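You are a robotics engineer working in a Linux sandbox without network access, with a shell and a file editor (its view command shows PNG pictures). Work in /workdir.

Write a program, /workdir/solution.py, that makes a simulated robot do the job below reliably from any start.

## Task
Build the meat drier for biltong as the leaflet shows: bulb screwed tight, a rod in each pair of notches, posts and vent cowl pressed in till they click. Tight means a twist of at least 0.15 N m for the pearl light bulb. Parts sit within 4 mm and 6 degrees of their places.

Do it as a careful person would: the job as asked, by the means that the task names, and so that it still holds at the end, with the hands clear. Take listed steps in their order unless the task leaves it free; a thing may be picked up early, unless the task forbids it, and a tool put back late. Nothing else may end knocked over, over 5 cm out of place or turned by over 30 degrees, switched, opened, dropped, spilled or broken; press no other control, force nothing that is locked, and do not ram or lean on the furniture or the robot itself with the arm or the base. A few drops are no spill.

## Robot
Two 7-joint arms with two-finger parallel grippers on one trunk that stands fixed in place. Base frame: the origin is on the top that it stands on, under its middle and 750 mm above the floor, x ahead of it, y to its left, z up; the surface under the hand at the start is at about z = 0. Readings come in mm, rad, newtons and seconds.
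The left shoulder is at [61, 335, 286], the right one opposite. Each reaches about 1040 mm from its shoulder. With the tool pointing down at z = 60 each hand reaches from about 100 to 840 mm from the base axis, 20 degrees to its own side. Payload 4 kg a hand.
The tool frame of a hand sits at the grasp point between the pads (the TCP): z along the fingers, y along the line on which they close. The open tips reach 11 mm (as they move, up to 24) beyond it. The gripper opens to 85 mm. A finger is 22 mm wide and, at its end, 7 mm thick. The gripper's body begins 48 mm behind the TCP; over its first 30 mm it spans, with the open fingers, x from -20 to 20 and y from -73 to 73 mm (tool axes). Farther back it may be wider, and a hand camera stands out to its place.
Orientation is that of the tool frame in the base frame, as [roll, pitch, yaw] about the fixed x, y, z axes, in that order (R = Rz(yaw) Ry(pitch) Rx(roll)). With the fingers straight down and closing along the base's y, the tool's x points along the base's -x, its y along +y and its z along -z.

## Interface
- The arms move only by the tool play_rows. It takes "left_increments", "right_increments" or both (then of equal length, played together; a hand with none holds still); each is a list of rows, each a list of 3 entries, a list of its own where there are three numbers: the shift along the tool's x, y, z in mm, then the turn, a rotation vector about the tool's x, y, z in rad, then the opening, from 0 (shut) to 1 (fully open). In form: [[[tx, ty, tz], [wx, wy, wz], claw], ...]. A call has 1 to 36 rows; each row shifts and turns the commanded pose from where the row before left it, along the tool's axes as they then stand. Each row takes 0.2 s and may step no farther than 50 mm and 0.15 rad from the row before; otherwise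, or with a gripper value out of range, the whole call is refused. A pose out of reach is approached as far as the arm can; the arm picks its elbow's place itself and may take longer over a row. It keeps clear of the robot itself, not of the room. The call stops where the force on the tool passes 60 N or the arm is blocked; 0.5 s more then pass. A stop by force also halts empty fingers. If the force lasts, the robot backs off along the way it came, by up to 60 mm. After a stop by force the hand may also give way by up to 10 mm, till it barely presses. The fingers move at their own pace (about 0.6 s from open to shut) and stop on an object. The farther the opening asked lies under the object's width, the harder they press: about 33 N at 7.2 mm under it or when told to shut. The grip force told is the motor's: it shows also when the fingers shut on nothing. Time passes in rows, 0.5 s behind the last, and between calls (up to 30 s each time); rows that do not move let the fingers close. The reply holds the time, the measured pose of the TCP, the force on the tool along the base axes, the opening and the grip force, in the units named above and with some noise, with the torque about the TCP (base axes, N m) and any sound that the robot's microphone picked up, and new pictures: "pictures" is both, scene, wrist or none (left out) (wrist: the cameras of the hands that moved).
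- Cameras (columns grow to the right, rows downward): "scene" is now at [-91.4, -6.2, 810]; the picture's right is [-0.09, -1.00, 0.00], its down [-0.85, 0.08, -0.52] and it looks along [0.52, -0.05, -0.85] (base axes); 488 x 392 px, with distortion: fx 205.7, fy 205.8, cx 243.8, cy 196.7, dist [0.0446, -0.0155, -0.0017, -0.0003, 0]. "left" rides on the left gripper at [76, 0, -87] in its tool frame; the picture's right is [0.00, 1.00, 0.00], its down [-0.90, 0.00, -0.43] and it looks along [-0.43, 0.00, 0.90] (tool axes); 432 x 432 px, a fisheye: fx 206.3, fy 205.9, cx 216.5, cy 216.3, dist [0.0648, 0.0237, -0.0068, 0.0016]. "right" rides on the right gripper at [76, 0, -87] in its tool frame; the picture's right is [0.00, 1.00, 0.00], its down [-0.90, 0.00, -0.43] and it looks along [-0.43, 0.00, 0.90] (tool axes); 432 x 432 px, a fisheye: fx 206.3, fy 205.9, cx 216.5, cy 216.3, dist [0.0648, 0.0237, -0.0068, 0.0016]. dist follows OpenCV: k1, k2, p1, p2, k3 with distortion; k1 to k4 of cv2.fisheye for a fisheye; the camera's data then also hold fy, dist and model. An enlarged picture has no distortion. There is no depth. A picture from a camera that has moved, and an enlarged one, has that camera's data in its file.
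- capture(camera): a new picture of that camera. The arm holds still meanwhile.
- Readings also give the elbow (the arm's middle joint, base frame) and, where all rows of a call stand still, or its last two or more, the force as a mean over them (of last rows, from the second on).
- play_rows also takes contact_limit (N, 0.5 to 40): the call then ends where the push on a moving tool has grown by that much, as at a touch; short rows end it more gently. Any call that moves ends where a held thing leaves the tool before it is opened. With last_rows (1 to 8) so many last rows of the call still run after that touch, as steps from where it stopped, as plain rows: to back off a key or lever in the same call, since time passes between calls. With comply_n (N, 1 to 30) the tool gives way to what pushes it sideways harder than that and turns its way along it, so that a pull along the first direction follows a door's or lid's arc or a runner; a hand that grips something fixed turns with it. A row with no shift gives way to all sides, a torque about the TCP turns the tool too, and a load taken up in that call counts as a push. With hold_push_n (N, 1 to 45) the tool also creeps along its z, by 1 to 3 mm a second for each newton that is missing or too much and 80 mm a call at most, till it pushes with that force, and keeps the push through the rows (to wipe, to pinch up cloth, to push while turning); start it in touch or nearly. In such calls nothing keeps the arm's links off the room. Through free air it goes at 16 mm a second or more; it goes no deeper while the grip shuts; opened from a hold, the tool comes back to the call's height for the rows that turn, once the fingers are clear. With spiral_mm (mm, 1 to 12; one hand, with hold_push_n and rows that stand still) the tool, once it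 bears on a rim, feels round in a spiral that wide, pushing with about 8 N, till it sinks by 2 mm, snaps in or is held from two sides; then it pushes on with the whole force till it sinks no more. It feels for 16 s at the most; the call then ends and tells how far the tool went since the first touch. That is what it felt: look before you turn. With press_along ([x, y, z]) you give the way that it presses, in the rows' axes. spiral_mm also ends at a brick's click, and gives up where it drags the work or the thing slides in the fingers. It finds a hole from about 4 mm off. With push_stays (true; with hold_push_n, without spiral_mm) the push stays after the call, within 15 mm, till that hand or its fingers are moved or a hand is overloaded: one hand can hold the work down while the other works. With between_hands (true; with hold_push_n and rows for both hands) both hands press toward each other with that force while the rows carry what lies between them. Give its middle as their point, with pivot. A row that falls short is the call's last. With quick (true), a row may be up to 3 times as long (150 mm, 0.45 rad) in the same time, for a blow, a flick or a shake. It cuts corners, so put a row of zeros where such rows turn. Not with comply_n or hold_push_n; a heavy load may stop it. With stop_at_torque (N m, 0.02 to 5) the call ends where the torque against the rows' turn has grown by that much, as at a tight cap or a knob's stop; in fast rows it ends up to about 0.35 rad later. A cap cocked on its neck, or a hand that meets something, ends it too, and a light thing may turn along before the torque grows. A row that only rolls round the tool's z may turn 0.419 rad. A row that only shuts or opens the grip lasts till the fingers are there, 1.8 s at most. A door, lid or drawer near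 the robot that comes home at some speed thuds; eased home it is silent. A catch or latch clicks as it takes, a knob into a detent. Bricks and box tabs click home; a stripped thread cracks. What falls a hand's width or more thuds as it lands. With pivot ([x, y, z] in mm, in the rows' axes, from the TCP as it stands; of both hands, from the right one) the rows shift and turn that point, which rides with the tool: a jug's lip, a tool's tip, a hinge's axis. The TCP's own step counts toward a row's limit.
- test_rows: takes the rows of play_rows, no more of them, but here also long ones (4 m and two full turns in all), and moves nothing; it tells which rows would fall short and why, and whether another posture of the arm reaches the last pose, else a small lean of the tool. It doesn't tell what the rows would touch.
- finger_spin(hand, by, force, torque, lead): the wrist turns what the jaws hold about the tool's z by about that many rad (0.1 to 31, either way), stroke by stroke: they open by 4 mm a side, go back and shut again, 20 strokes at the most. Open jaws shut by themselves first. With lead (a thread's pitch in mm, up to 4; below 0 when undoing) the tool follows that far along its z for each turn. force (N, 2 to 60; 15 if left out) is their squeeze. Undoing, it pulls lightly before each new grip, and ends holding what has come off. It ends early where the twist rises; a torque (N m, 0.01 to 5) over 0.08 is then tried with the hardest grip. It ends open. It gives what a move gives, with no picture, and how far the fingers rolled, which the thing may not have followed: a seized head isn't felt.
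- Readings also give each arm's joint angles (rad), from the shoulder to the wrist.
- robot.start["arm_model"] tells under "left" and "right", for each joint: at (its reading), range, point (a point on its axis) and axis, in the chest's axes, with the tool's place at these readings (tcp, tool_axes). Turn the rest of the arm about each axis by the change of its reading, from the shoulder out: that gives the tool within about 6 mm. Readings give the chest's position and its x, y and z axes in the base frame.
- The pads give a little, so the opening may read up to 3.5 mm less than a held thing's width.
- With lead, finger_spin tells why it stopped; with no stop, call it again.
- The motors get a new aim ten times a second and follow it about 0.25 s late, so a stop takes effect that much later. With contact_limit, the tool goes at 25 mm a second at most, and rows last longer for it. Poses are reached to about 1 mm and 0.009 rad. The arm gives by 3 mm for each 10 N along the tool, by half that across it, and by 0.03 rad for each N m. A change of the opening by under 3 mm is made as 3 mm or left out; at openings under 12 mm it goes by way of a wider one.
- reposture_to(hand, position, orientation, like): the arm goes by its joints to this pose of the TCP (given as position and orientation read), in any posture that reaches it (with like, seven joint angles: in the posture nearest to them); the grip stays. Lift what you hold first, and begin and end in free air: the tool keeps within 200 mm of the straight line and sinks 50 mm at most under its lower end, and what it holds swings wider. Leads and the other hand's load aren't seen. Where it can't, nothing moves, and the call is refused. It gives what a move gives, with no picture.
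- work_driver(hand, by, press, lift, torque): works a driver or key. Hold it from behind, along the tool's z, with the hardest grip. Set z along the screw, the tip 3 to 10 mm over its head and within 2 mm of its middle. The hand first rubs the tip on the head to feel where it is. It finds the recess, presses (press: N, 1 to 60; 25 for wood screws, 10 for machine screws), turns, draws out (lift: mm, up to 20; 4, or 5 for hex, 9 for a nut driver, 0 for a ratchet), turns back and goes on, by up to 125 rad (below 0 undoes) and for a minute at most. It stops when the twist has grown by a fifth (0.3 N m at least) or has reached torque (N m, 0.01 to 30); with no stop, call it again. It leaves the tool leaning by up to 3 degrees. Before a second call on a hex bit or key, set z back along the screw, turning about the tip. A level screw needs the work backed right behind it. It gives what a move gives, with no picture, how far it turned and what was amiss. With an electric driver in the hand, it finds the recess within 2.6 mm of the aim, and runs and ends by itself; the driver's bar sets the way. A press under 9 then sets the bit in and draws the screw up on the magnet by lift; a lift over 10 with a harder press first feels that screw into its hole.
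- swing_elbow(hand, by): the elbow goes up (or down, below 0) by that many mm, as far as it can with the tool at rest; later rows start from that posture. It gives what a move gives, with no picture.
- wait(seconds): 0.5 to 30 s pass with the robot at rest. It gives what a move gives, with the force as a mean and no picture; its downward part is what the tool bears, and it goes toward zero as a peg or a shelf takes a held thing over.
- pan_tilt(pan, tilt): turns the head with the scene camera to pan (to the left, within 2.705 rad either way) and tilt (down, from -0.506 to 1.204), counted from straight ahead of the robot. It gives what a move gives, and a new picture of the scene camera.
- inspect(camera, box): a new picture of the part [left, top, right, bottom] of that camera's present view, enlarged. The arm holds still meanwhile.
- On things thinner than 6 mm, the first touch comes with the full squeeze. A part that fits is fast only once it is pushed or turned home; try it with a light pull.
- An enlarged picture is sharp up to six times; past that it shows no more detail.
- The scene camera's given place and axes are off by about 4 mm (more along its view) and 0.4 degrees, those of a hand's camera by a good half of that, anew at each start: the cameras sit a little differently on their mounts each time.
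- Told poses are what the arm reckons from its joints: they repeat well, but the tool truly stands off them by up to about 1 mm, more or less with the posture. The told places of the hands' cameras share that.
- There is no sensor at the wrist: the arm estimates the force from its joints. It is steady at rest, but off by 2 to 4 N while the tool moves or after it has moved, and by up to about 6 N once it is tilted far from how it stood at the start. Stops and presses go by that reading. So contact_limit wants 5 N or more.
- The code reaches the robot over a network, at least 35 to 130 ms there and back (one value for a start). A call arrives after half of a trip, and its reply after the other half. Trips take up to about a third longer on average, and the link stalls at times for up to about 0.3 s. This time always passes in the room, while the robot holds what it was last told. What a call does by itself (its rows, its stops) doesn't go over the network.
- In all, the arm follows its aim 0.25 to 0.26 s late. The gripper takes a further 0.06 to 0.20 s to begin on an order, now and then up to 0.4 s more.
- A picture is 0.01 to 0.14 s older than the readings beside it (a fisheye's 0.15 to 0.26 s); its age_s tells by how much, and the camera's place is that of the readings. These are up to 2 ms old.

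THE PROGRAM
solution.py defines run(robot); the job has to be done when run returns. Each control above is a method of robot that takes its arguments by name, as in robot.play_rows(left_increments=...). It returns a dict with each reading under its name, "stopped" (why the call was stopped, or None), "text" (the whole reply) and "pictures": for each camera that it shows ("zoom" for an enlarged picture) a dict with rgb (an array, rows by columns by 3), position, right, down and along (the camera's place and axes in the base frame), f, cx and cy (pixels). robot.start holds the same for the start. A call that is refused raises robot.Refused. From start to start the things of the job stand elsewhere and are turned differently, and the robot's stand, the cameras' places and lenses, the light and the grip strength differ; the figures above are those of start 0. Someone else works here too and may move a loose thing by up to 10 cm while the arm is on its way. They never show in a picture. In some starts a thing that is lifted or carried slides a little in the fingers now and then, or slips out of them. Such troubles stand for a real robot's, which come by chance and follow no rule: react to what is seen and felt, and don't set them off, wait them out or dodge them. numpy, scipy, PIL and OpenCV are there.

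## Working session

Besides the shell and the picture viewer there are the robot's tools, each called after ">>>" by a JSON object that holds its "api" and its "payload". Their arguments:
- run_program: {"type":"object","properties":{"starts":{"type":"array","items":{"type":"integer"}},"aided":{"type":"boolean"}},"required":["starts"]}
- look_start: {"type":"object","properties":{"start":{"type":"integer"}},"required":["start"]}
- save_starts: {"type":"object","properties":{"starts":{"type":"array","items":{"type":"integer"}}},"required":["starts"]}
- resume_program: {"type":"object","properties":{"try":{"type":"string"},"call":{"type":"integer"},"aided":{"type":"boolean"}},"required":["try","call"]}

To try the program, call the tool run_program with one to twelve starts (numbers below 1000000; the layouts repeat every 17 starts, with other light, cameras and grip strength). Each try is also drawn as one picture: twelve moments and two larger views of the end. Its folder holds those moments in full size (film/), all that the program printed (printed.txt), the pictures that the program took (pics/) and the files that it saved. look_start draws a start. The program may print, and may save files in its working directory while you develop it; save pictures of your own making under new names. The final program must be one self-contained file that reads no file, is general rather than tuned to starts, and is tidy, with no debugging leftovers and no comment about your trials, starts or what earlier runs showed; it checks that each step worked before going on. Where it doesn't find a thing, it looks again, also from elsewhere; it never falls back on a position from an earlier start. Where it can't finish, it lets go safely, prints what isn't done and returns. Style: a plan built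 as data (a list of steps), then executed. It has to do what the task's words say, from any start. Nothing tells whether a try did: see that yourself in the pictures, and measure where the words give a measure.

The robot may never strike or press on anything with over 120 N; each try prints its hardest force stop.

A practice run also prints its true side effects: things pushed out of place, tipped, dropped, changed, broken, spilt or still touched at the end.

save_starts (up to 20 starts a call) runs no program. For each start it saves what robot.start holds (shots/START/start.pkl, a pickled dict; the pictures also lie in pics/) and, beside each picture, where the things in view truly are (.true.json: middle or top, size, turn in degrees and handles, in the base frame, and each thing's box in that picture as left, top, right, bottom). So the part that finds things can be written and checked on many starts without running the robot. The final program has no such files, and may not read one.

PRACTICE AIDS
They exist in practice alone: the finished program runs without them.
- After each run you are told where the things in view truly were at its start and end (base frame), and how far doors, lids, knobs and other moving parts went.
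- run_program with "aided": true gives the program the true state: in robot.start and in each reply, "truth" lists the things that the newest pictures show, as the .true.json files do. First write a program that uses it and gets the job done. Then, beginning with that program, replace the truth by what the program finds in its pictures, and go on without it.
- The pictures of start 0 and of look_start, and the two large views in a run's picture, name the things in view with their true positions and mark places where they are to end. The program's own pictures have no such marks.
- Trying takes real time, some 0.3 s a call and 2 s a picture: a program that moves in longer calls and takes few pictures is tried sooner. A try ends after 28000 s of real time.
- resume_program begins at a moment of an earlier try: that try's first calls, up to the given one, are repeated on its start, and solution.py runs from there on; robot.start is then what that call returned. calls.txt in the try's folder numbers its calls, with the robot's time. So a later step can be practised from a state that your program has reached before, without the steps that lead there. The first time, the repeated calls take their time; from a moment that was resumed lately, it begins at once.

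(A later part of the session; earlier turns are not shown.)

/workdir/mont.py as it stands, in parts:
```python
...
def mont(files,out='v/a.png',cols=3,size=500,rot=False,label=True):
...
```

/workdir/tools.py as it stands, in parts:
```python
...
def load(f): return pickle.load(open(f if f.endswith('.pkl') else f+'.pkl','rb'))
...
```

View /workdir/v/a.png

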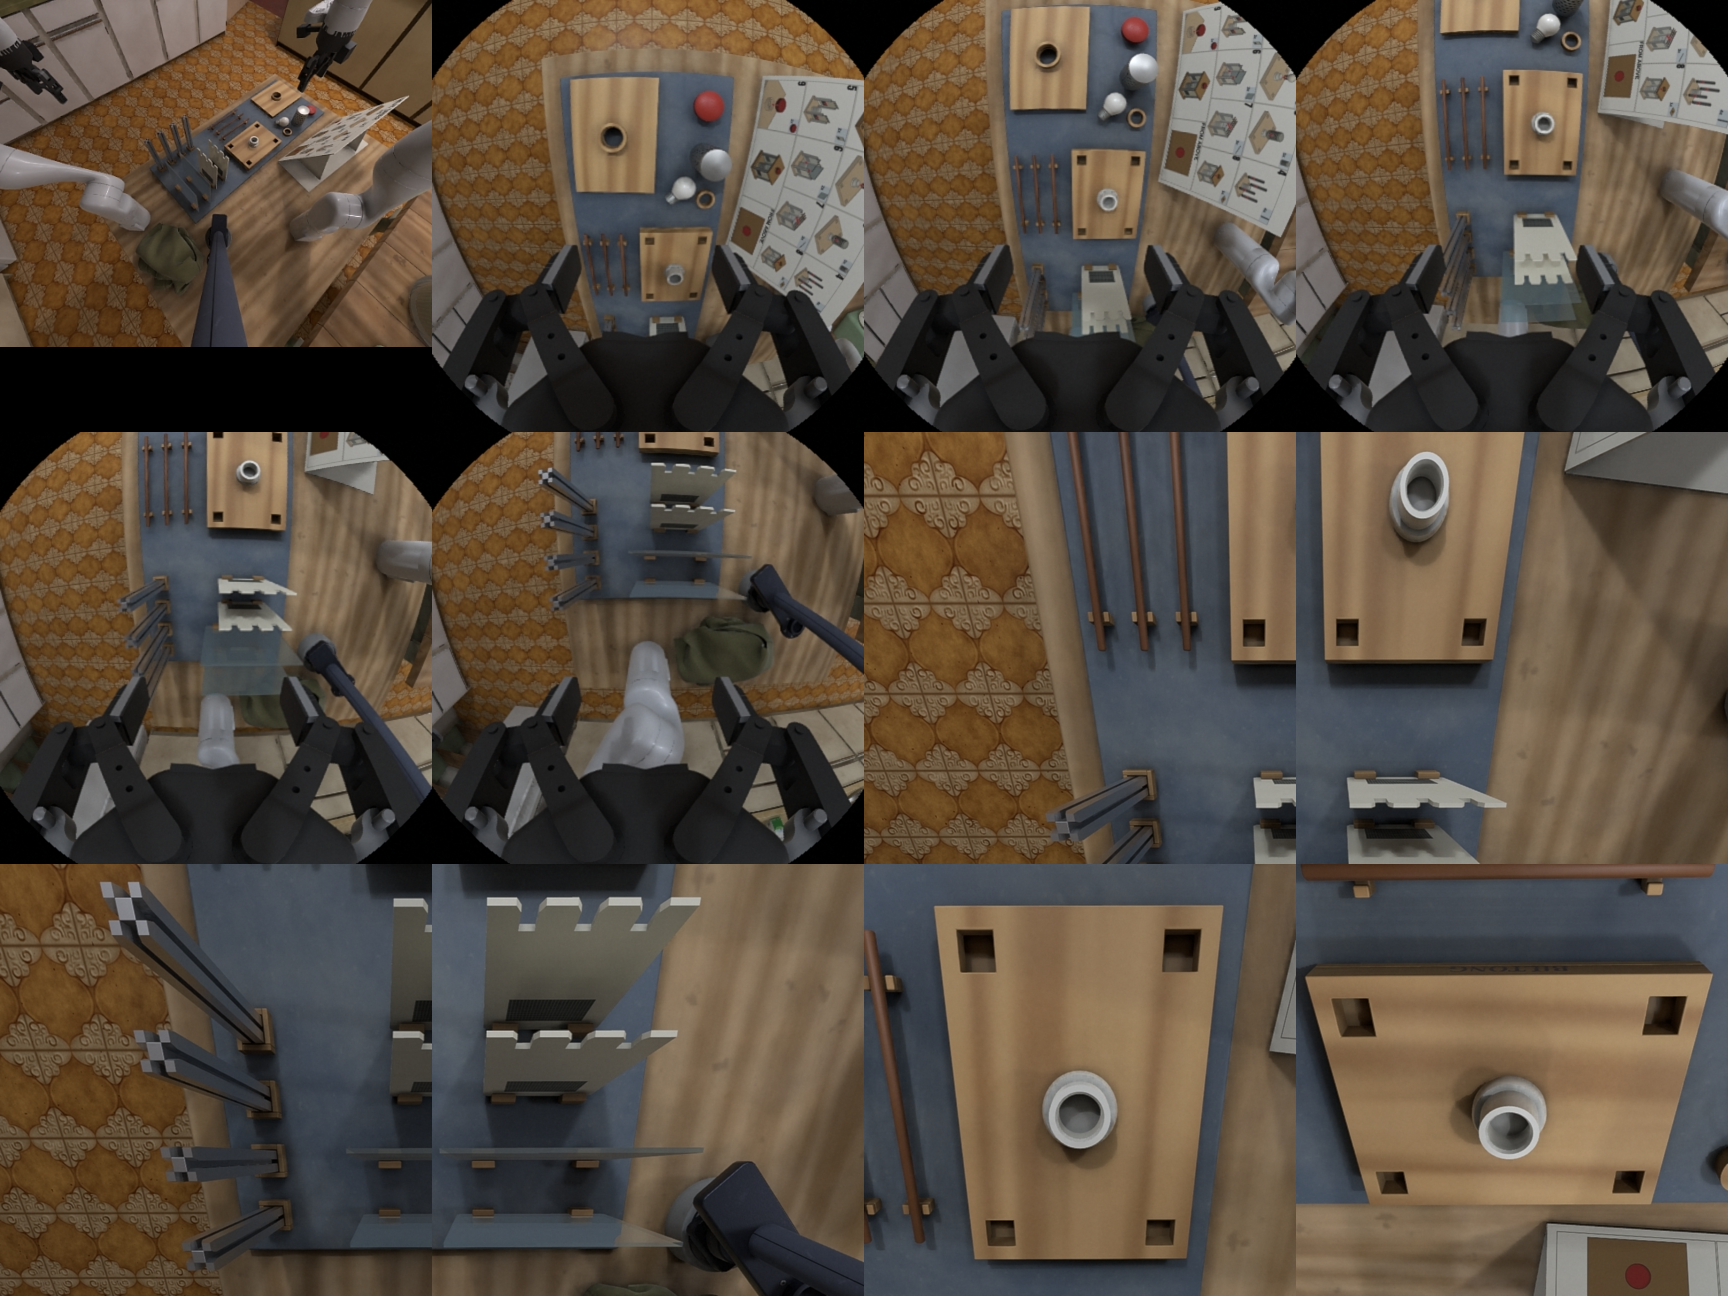

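>>> {"api": "run_program", "payload": {"starts": [20,21,22,24,27,28,29,30,32,33], "aided": true}}

```text
start 20: the program ran to its end; ended at 40 s after 34 calls; force stops 0; side effects: none; picture: runs/017_start20/film.png
truly, at the start (base frame, mm): bulb guard middle [659.0, -379.0, 59.0], turned -135.0 degrees; end panel middle [285.0, 19.0, 111.0], turned 135.0 degrees; clear side pane middle [203.0, 101.0, 111.0], turned 135.0 degrees; end panel middle [246.0, 58.0, 111.0], turned 135.0 degrees; clear side pane middle [161.0, 143.0, 111.0], turned 135.0 degrees; hanging rod middle [527.0, -52.0, 28.0], turned 135.0 degrees; hanging rod middle [557.0, -22.0, 28.0], turned 135.0 degrees; hanging rod middle [587.0, 7.0, 28.0], turned 135.0 degrees; drier lid middle [780.0, -245.0, 29.0], turned -57.0 degrees; pearl light bulb middle [305.0, -260.0, 19.0], turned -146.0 degrees; corner post middle [410.0, 156.0, 121.0], turned 135.0 degrees; corner post middle [370.0, 195.0, 121.0], turned 135.0 degrees; corner post middle [331.0, 235.0, 121.0], turned 135.0 degrees; corner post middle [291.0, 274.0, 121.0], turned 135.0 degrees; vent cowl middle [698.0, -464.0, 28.0], turned 55.0 degrees; meat drier leaflet middle [471.0, -463.0, 133.0], turned 135.0 degrees
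truly, at the end (base frame, mm): bulb guard middle [659.0, -379.0, 59.0], turned -135.0 degrees; end panel middle [285.0, 19.0, 111.0], turned 135.0 degrees; clear side pane middle [203.0, 101.0, 111.0], turned 135.0 degrees; end panel middle [246.0, 58.0, 111.0], turned 135.0 degrees; clear side pane middle [161.0, 143.0, 111.0], turned 135.0 degrees; hanging rod middle [527.0, -52.0, 28.0], turned 135.0 degrees; hanging rod middle [557.0, -22.0, 28.0], turned 135.0 degrees; hanging rod middle [587.0, 7.0, 28.0], turned 135.0 degrees; drier lid middle [780.0, -245.0, 29.0], turned -57.0 degrees; pearl light bulb middle [305.0, -260.0, 19.0], turned -146.0 degrees; corner post middle [410.0, 156.0, 121.0], turned 135.0 degrees; corner post middle [370.0, 195.0, 121.0], turned 135.0 degrees; corner post middle [331.0, 235.0, 121.0], turned 135.0 degrees; corner post middle [291.0, 274.0, 121.0], turned 135.0 degrees; vent cowl middle [698.0, -464.0, 28.0], turned 55.0 degrees; drier base middle [438.0, -141.0, 40.0], turned 135.0 degrees

start 21: the program ran to its end; ended at 40 s after 34 calls; force stops 0; side effects: none; picture: runs/017_start21/film.png
truly, at the start (base frame, mm): bulb guard middle [598.0, -371.0, 59.0], turned 135.0 degrees; end panel middle [285.0, 19.0, 111.0], turned 135.0 degrees; clear side pane middle [203.0, 101.0, 111.0], turned 135.0 degrees; end panel middle [246.0, 58.0, 111.0], turned 135.0 degrees; clear side pane middle [161.0, 143.0, 111.0], turned 135.0 degrees; hanging rod middle [527.0, -52.0, 28.0], turned 135.0 degrees; hanging rod middle [557.0, -22.0, 28.0], turned 135.0 degrees; hanging rod middle [587.0, 7.0, 28.0], turned 135.0 degrees; drier lid middle [760.0, -268.0, 29.0], turned 46.0 degrees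; pearl light bulb middle [584.0, -267.0, 31.0], turned -110.0 degrees; corner post middle [410.0, 156.0, 121.0], turned 135.0 degrees; corner post middle [370.0, 195.0, 121.0], turned 135.0 degrees; corner post middle [331.0, 235.0, 121.0], turned 135.0 degrees; corner post middle [291.0, 274.0, 121.0], turned 135.0 degrees; vent cowl middle [737.0, -488.0, 22.0], turned -69.0 degrees; meat drier leaflet middle [439.0, -461.0, 133.0], turned 132.0 degrees
truly, at the end (base frame, mm): bulb guard middle [598.0, -371.0, 59.0], turned 135.0 degrees; end panel middle [285.0, 19.0, 111.0], turned 135.0 degrees; clear side pane middle [203.0, 101.0, 111.0], turned 135.0 degrees; end panel middle [246.0, 58.0, 111.0], turned 135.0 degrees; clear side pane middle [161.0, 143.0, 111.0], turned 135.0 degrees; hanging rod middle [527.0, -52.0, 28.0], turned 135.0 degrees; hanging rod middle [557.0, -22.0, 28.0], turned 135.0 degrees; hanging rod middle [587.0, 7.0, 28.0], turned 135.0 degrees; drier lid middle [760.0, -268.0, 29.0], turned 46.0 degrees; pearl light bulb middle [584.0, -267.0, 31.0], turned -110.0 degrees; corner post middle [410.0, 156.0, 121.0], turned 135.0 degrees; corner post middle [370.0, 195.0, 121.0], turned 135.0 degrees; corner post middle [331.0, 235.0, 121.0], turned 135.0 degrees; corner post middle [291.0, 274.0, 121.0], turned 135.0 degrees; vent cowl middle [737.0, -488.0, 22.0], turned -69.0 degrees; drier base middle [438.0, -141.0, 40.0], turned 135.0 degrees

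start 22: the program ran to its end; ended at 40 s after 34 calls; force stops 0; side effects: none; picture: runs/017_start22/film.png
truly, at the start (base frame, mm): bulb guard middle [608.0, -405.0, 59.0], turned 45.0 degrees; end panel middle [285.0, 19.0, 111.0], turned 135.0 degrees; clear side pane middle [203.0, 101.0, 111.0], turned 135.0 degrees; end panel middle [246.0, 58.0, 111.0], turned 135.0 degrees; clear side pane middle [161.0, 143.0, 111.0], turned 135.0 degrees; hanging rod middle [527.0, -52.0, 28.0], turned 135.0 degrees; hanging rod middle [557.0, -22.0, 28.0], turned 135.0 degrees; hanging rod middle [587.0, 7.0, 28.0], turned 135.0 degrees; drier lid middle [732.0, -272.0, 29.0], turned 135.0 degrees; pearl light bulb middle [569.0, -352.0, 31.0], turned -94.0 degrees; corner post middle [410.0, 156.0, 121.0], turned 135.0 degrees; corner post middle [370.0, 195.0, 121.0], turned 135.0 degrees; corner post middle [331.0, 235.0, 121.0], turned 135.0 degrees; corner post middle [291.0, 274.0, 121.0], turned 135.0 degrees; vent cowl middle [740.0, -483.0, 22.0], turned -52.0 degrees; meat drier leaflet middle [436.0, -474.0, 133.0], turned 140.0 degrees
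truly, at the end (base frame, mm): bulb guard middle [608.0, -405.0, 59.0], turned 45.0 degrees; end panel middle [285.0, 19.0, 111.0], turned 135.0 degrees; clear side pane middle [203.0, 101.0, 111.0], turned 135.0 degrees; end panel middle [246.0, 58.0, 111.0], turned 135.0 degrees; clear side pane middle [161.0, 143.0, 111.0], turned 135.0 degrees; hanging rod middle [527.0, -52.0, 28.0], turned 135.0 degrees; hanging rod middle [557.0, -22.0, 28.0], turned 135.0 degrees; hanging rod middle [587.0, 7.0, 28.0], turned 135.0 degrees; drier lid middle [732.0, -272.0, 29.0], turned 135.0 degrees; pearl light bulb middle [569.0, -352.0, 31.0], turned -94.0 degrees; corner post middle [410.0, 156.0, 121.0], turned 135.0 degrees; corner post middle [370.0, 195.0, 121.0], turned 135.0 degrees; corner post middle [331.0, 235.0, 121.0], turned 135.0 degrees; corner post middle [291.0, 274.0, 121.0], turned 135.0 degrees; vent cowl middle [740.0, -483.0, 22.0], turned -52.0 degrees; drier base middle [438.0, -141.0, 40.0], turned 135.0 degrees

start 24: the program ran to its end; ended at 39 s after 34 calls; force stops 0; side effects: none; picture: runs/017_start24/film.png
truly, at the start (base frame, mm): bulb guard middle [614.0, -359.0, 59.0], turned -66.0 degrees; end panel middle [285.0, 19.0, 111.0], turned 135.0 degrees; clear side pane middle [203.0, 101.0, 111.0], turned 135.0 degrees; end panel middle [246.0, 58.0, 111.0], turned 135.0 degrees; clear side pane middle [161.0, 143.0, 111.0], turned 135.0 degrees; hanging rod middle [527.0, -52.0, 28.0], turned 135.0 degrees; hanging rod middle [557.0, -22.0, 28.0], turned 135.0 degrees; hanging rod middle [587.0, 7.0, 28.0], turned 135.0 degrees; drier lid middle [732.0, -272.0, 29.0], turned 135.0 degrees;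 pearl light bulb middle [527.0, -314.0, 47.0], turned 135.0 degrees; corner post middle [410.0, 156.0, 121.0], turned 135.0 degrees; corner post middle [370.0, 195.0, 121.0], turned 135.0 degrees; corner post middle [331.0, 235.0, 121.0], turned 135.0 degrees; corner post middle [291.0, 274.0, 121.0], turned 135.0 degrees; vent cowl middle [691.0, -464.0, 28.0], turned -1.0 degrees; meat drier leaflet middle [424.0, -454.0, 133.0], turned 133.0 degrees
truly, at the end (base frame, mm): bulb guard middle [614.0, -359.0, 59.0], turned -66.0 degrees; end panel middle [285.0, 19.0, 111.0], turned 135.0 degrees; clear side pane middle [203.0, 101.0, 111.0], turned 135.0 degrees; end panel middle [246.0, 58.0, 111.0], turned 135.0 degrees; clear side pane middle [161.0, 143.0, 111.0], turned 135.0 degrees; hanging rod middle [527.0, -52.0, 28.0], turned 135.0 degrees; hanging rod middle [557.0, -22.0, 28.0], turned 135.0 degrees; hanging rod middle [587.0, 7.0, 28.0], turned 135.0 degrees; drier lid middle [732.0, -272.0, 29.0], turned 135.0 degrees; pearl light bulb middle [527.0, -314.0, 47.0], turned 135.0 degrees; corner post middle [410.0, 156.0, 121.0], turned 135.0 degrees; corner post middle [370.0, 195.0, 121.0], turned 135.0 degrees; corner post middle [331.0, 235.0, 121.0], turned 135.0 degrees; corner post middle [291.0, 274.0, 121.0], turned 135.0 degrees; vent cowl middle [691.0, -464.0, 28.0], turned -1.0 degrees; drier base middle [438.0, -141.0, 40.0], turned 135.0 degrees

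start 27: the program ran to its end; ended at 38 s after 34 calls; force stops 0; side effects: none; picture: runs/017_start27/film.png
truly, at the start (base frame, mm): bulb guard middle [569.0, -293.0, 59.0], turned -34.0 degrees; end panel middle [285.0, 19.0, 111.0], turned 135.0 degrees; clear side pane middle [203.0, 101.0, 111.0], turned 135.0 degrees; end panel middle [246.0, 58.0, 111.0], turned 135.0 degrees; clear side pane middle [161.0, 143.0, 111.0], turned 135.0 degrees; hanging rod middle [527.0, -52.0, 28.0], turned 135.0 degrees; hanging rod middle [557.0, -22.0, 28.0], turned 135.0 degrees; hanging rod middle [587.0, 7.0, 28.0], turned 135.0 degrees; drier lid middle [732.0, -272.0, 29.0], turned 135.0 degrees; pearl light bulb middle [732.0, -487.0, 24.0], turned 83.0 degrees; corner post middle [410.0, 156.0, 121.0], turned 135.0 degrees; corner post middle [370.0, 195.0, 121.0], turned 135.0 degrees; corner post middle [331.0, 235.0, 121.0], turned 135.0 degrees; corner post middle [291.0, 274.0, 121.0], turned 135.0 degrees; vent cowl middle [636.0, -372.0, 28.0], turned -19.0 degrees; meat drier leaflet middle [454.0, -465.0, 133.0], turned 131.0 degrees
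truly, at the end (base frame, mm): bulb guard middle [569.0, -293.0, 59.0], turned -34.0 degrees; end panel middle [285.0, 19.0, 111.0], turned 135.0 degrees; clear side pane middle [203.0, 101.0, 111.0], turned 135.0 degrees; end panel middle [246.0, 58.0, 111.0], turned 135.0 degrees; clear side pane middle [161.0, 143.0, 111.0], turned 135.0 degrees; hanging rod middle [527.0, -52.0, 28.0], turned 135.0 degrees; hanging rod middle [557.0, -22.0, 28.0], turned 135.0 degrees; hanging rod middle [587.0, 7.0, 28.0], turned 135.0 degrees; drier lid middle [732.0, -272.0, 29.0], turned 135.0 degrees; pearl light bulb middle [732.0, -487.0, 24.0], turned 83.0 degrees; corner post middle [410.0, 156.0, 121.0], turned 135.0 degrees; corner post middle [370.0, 195.0, 121.0], turned 135.0 degrees; corner post middle [331.0, 235.0, 121.0], turned 135.0 degrees; corner post middle [291.0, 274.0, 121.0], turned 135.0 degrees; vent cowl middle [636.0, -372.0, 28.0], turned -19.0 degrees; drier base middle [438.0, -141.0, 40.0], turned 135.0 degrees

start 28: the program ran to its end; ended at 39 s after 34 calls; force stops 0; side effects: none; picture: runs/017_start28/film.png
truly, at the start (base frame, mm): bulb guard middle [637.0, -183.0, 59.0], turned 49.0 degrees; end panel middle [285.0, 19.0, 111.0], turned 135.0 degrees; clear side pane middle [203.0, 101.0, 111.0], turned 135.0 degrees; end panel middle [246.0, 58.0, 111.0], turned 135.0 degrees; clear side pane middle [161.0, 143.0, 111.0], turned 135.0 degrees; hanging rod middle [527.0, -52.0, 28.0], turned 135.0 degrees; hanging rod middle [557.0, -23.0, 28.0], turned 135.0 degrees; hanging rod middle [587.0, 7.0, 28.0], turned 135.0 degrees; drier lid middle [784.0, -295.0, 29.0], turned -32.0 degrees; pearl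 light bulb middle [547.0, -278.0, 31.0], turned 18.0 degrees; corner post middle [410.0, 156.0, 121.0], turned 135.0 degrees; corner post middle [371.0, 195.0, 121.0], turned 135.0 degrees; corner post middle [331.0, 235.0, 121.0], turned 135.0 degrees; corner post middle [291.0, 274.0, 121.0], turned 135.0 degrees; vent cowl middle [679.0, -465.0, 28.0], turned -158.0 degrees; drier base middle [438.0, -141.0, 40.0], turned 135.0 degrees
truly, at the end (base frame, mm): bulb guard middle [637.0, -183.0, 59.0], turned 49.0 degrees; end panel middle [285.0, 19.0, 111.0], turned 135.0 degrees; clear side pane middle [203.0, 101.0, 111.0], turned 135.0 degrees; end panel middle [246.0, 58.0, 111.0], turned 135.0 degrees; clear side pane middle [161.0, 143.0, 111.0], turned 135.0 degrees; hanging rod middle [527.0, -52.0, 28.0], turned 135.0 degrees; hanging rod middle [557.0, -23.0, 28.0], turned 135.0 degrees; hanging rod middle [587.0, 7.0, 28.0], turned 135.0 degrees; drier lid middle [784.0, -295.0, 29.0], turned -32.0 degrees; pearl light bulb middle [547.0, -278.0, 31.0], turned 18.0 degrees; corner post middle [410.0, 156.0, 121.0], turned 135.0 degrees; corner post middle [371.0, 195.0, 121.0], turned 135.0 degrees; corner post middle [331.0, 235.0, 121.0], turned 135.0 degrees; corner post middle [291.0, 274.0, 121.0], turned 135.0 degrees; vent cowl middle [679.0, -465.0, 28.0], turned -158.0 degrees; drier base middle [438.0, -141.0, 40.0], turned 135.0 degrees

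start 29: the program ran to its end; ended at 39 s after 34 calls; force stops 0; side effects: none; picture: runs/017_start29/film.png
truly, at the start (base frame, mm): bulb guard middle [598.0, -371.0, 59.0], turned 135.0 degrees; end panel middle [285.0, 19.0, 111.0], turned 135.0 degrees; clear side pane middle [203.0, 101.0, 111.0], turned 135.0 degrees; end panel middle [246.0, 58.0, 111.0], turned 135.0 degrees; clear side pane middle [161.0, 143.0, 111.0], turned 135.0 degrees; hanging rod middle [527.0, -52.0, 28.0], turned 135.0 degrees; hanging rod middle [557.0, -22.0, 28.0], turned 135.0 degrees; hanging rod middle [587.0, 7.0, 28.0], turned 135.0 degrees; drier lid middle [708.0, -261.0, 29.0], turned -59.0 degrees; pearl light bulb middle [298.0, -224.0, 19.0], turned 126.0 degrees; corner post middle [410.0, 156.0, 121.0], turned 135.0 degrees; corner post middle [370.0, 195.0, 121.0], turned 135.0 degrees; corner post middle [331.0, 235.0, 121.0], turned 135.0 degrees; corner post middle [291.0, 274.0, 121.0], turned 135.0 degrees; vent cowl middle [668.0, -442.0, 28.0], turned 135.0 degrees; meat drier leaflet middle [469.0, -476.0, 133.0], turned 137.0 degrees
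truly, at the end (base frame, mm): bulb guard middle [598.0, -371.0, 59.0], turned 135.0 degrees; end panel middle [285.0, 19.0, 111.0], turned 135.0 degrees; clear side pane middle [203.0, 101.0, 111.0], turned 135.0 degrees; end panel middle [246.0, 58.0, 111.0], turned 135.0 degrees; clear side pane middle [161.0, 143.0, 111.0], turned 135.0 degrees; hanging rod middle [527.0, -52.0, 28.0], turned 135.0 degrees; hanging rod middle [557.0, -22.0, 28.0], turned 135.0 degrees; hanging rod middle [587.0, 7.0, 28.0], turned 135.0 degrees; drier lid middle [708.0, -261.0, 29.0], turned -59.0 degrees; pearl light bulb middle [298.0, -224.0, 19.0], turned 126.0 degrees; corner post middle [410.0, 156.0, 121.0], turned 135.0 degrees; corner post middle [370.0, 195.0, 121.0], turned 135.0 degrees; corner post middle [331.0, 235.0, 121.0], turned 135.0 degrees; corner post middle [291.0, 274.0, 121.0], turned 135.0 degrees; vent cowl middle [668.0, -442.0, 28.0], turned 135.0 degrees; drier base middle [438.0, -141.0, 40.0], turned 135.0 degrees

start 30: the program ran to its end; ended at 39 s after 34 calls; force stops 0; side effects: none; picture: runs/017_start30/film.png
truly, at the start (base frame, mm): bulb guard middle [613.0, -406.0, 59.0], turned 142.0 degrees; end panel middle [285.0, 19.0, 111.0], turned 135.0 degrees; clear side pane middle [203.0, 101.0, 111.0], turned 135.0 degrees; end panel middle [246.0, 58.0, 111.0], turned 135.0 degrees; clear side pane middle [161.0, 143.0, 111.0], turned 135.0 degrees; hanging rod middle [527.0, -52.0, 28.0], turned 135.0 degrees; hanging rod middle [557.0, -22.0, 28.0], turned 135.0 degrees; hanging rod middle [587.0, 7.0, 28.0], turned 135.0 degrees; drier lid middle [704.0, -259.0, 29.0], turned -28.0 degrees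; pearl light bulb middle [527.0, -314.0, 47.0], turned 135.0 degrees; corner post middle [410.0, 156.0, 121.0], turned 135.0 degrees; corner post middle [370.0, 195.0, 121.0], turned 135.0 degrees; corner post middle [331.0, 235.0, 121.0], turned 135.0 degrees; corner post middle [291.0, 274.0, 121.0], turned 135.0 degrees; vent cowl middle [767.0, -463.0, 16.0], turned -57.0 degrees; meat drier leaflet middle [430.0, -464.0, 133.0], turned 127.0 degrees
truly, at the end (base frame, mm): bulb guard middle [613.0, -406.0, 59.0], turned 142.0 degrees; end panel middle [285.0, 19.0, 111.0], turned 135.0 degrees; clear side pane middle [203.0, 101.0, 111.0], turned 135.0 degrees; end panel middle [246.0, 58.0, 111.0], turned 135.0 degrees; clear side pane middle [161.0, 143.0, 111.0], turned 135.0 degrees; hanging rod middle [527.0, -52.0, 28.0], turned 135.0 degrees; hanging rod middle [557.0, -22.0, 28.0], turned 135.0 degrees; hanging rod middle [587.0, 7.0, 28.0], turned 135.0 degrees; drier lid middle [704.0, -259.0, 29.0], turned -28.0 degrees; pearl light bulb middle [527.0, -314.0, 47.0], turned 135.0 degrees; corner post middle [410.0, 156.0, 121.0], turned 135.0 degrees; corner post middle [370.0, 195.0, 121.0], turned 135.0 degrees; corner post middle [331.0, 235.0, 121.0], turned 135.0 degrees; corner post middle [291.0, 274.0, 121.0], turned 135.0 degrees; vent cowl middle [767.0, -463.0, 16.0], turned -57.0 degrees; drier base middle [438.0, -141.0, 40.0], turned 135.0 degrees

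start 32: the program ran to its end; ended at 45 s after 34 calls; force stops 0; side effects: none; picture: runs/017_start32/film.png
truly, at the start (base frame, mm): bulb guard middle [587.0, -359.0, 59.0], turned 55.0 degrees; end panel middle [285.0, 19.0, 111.0], turned 135.0 degrees; clear side pane middle [203.0, 101.0, 111.0], turned 135.0 degrees; end panel middle [246.0, 58.0, 111.0], turned 135.0 degrees; clear side pane middle [161.0, 143.0, 111.0], turned 135.0 degrees; hanging rod middle [527.0, -52.0, 28.0], turned 135.0 degrees; hanging rod middle [557.0, -22.0, 28.0], turned 135.0 degrees; hanging rod middle [587.0, 7.0, 28.0], turned 135.0 degrees; drier lid middle [757.0, -226.0, 29.0], turned -36.0 degrees; pearl light bulb middle [654.0, -438.0, 31.0], turned -154.0 degrees; corner post middle [410.0, 156.0, 121.0], turned 135.0 degrees; corner post middle [370.0, 195.0, 121.0], turned 135.0 degrees; corner post middle [331.0, 235.0, 121.0], turned 135.0 degrees; corner post middle [291.0, 274.0, 121.0], turned 135.0 degrees; vent cowl middle [752.0, -473.0, 22.0], turned 139.0 degrees; meat drier leaflet middle [418.0, -460.0, 133.0], turned 131.0 degrees
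truly, at the end (base frame, mm): bulb guard middle [587.0, -359.0, 59.0], turned 55.0 degrees; end panel middle [285.0, 19.0, 111.0], turned 135.0 degrees; clear side pane middle [203.0, 101.0, 111.0], turned 135.0 degrees; end panel middle [246.0, 58.0, 111.0], turned 135.0 degrees; clear side pane middle [161.0, 143.0, 111.0], turned 135.0 degrees; hanging rod middle [527.0, -52.0, 28.0], turned 135.0 degrees; hanging rod middle [557.0, -22.0, 28.0], turned 135.0 degrees; hanging rod middle [587.0, 7.0, 28.0], turned 135.0 degrees; drier lid middle [757.0, -226.0, 29.0], turned -36.0 degrees; pearl light bulb middle [654.0, -438.0, 31.0], turned -154.0 degrees; corner post middle [410.0, 156.0, 121.0], turned 135.0 degrees; corner post middle [370.0, 195.0, 121.0], turned 135.0 degrees; corner post middle [331.0, 235.0, 121.0], turned 135.0 degrees; corner post middle [291.0, 274.0, 121.0], turned 135.0 degrees; vent cowl middle [752.0, -473.0, 22.0], turned 139.0 degrees; drier base middle [438.0, -141.0, 40.0], turned 135.0 degrees

start 33: the program ran to its end; ended at 43 s after 34 calls; force stops 0; side effects: none; picture: runs/017_start33/film.png
truly, at the start (base frame, mm): bulb guard middle [634.0, -362.0, 59.0], turned 68.0 degrees; end panel middle [285.0, 19.0, 111.0], turned 135.0 degrees; clear side pane middle [203.0, 101.0, 111.0], turned 135.0 degrees; end panel middle [246.0, 58.0, 111.0], turned 135.0 degrees; clear side pane middle [161.0, 143.0, 111.0], turned 135.0 degrees; hanging rod middle [527.0, -52.0, 28.0], turned 135.0 degrees; hanging rod middle [557.0, -22.0, 28.0], turned 135.0 degrees; hanging rod middle [587.0, 7.0, 28.0], turned 135.0 degrees; drier lid middle [732.0, -272.0, 29.0], turned 135.0 degrees;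 pearl light bulb middle [529.0, -257.0, 31.0], turned 97.0 degrees; corner post middle [410.0, 156.0, 121.0], turned 135.0 degrees; corner post middle [370.0, 195.0, 121.0], turned 135.0 degrees; corner post middle [331.0, 235.0, 121.0], turned 135.0 degrees; corner post middle [291.0, 274.0, 121.0], turned 135.0 degrees; vent cowl middle [694.0, -467.0, 28.0], turned 151.0 degrees; meat drier leaflet middle [467.0, -480.0, 133.0], turned 136.0 degrees
truly, at the end (base frame, mm): bulb guard middle [634.0, -362.0, 59.0], turned 68.0 degrees; end panel middle [285.0, 19.0, 111.0], turned 135.0 degrees; clear side pane middle [203.0, 101.0, 111.0], turned 135.0 degrees; end panel middle [246.0, 58.0, 111.0], turned 135.0 degrees; clear side pane middle [161.0, 143.0, 111.0], turned 135.0 degrees; hanging rod middle [527.0, -52.0, 28.0], turned 135.0 degrees; hanging rod middle [557.0, -22.0, 28.0], turned 135.0 degrees; hanging rod middle [587.0, 7.0, 28.0], turned 135.0 degrees; drier lid middle [732.0, -272.0, 29.0], turned 135.0 degrees; pearl light bulb middle [529.0, -257.0, 31.0], turned 97.0 degrees; corner post middle [410.0, 156.0, 121.0], turned 135.0 degrees; corner post middle [370.0, 195.0, 121.0], turned 135.0 degrees; corner post middle [331.0, 235.0, 121.0], turned 135.0 degrees; corner post middle [291.0, 274.0, 121.0], turned 135.0 degrees; vent cowl middle [694.0, -467.0, 28.0], turned 151.0 degrees; drier base middle [438.0, -141.0, 40.0], turned 135.0 degrees
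```

```bash
cd /workdir && python3 - <<'E'
import pickle,mont,glob
fs=sorted(glob.glob('/workdir/runs/01[67]_start*/survey.pkl'))
ims=[]
for f in fs:
    D=pickle.load(open(f,'rb')); ims.append(D['s0']['rgb'][20:290,90:360,::-1].copy())
D=pickle.load(open(fs[5],'rb')); ims.append(D['s0z1']['rgb'][...,::-1].copy())
mont.mont(ims,cols=4,size=400)
E
```

```text
(no output)
```

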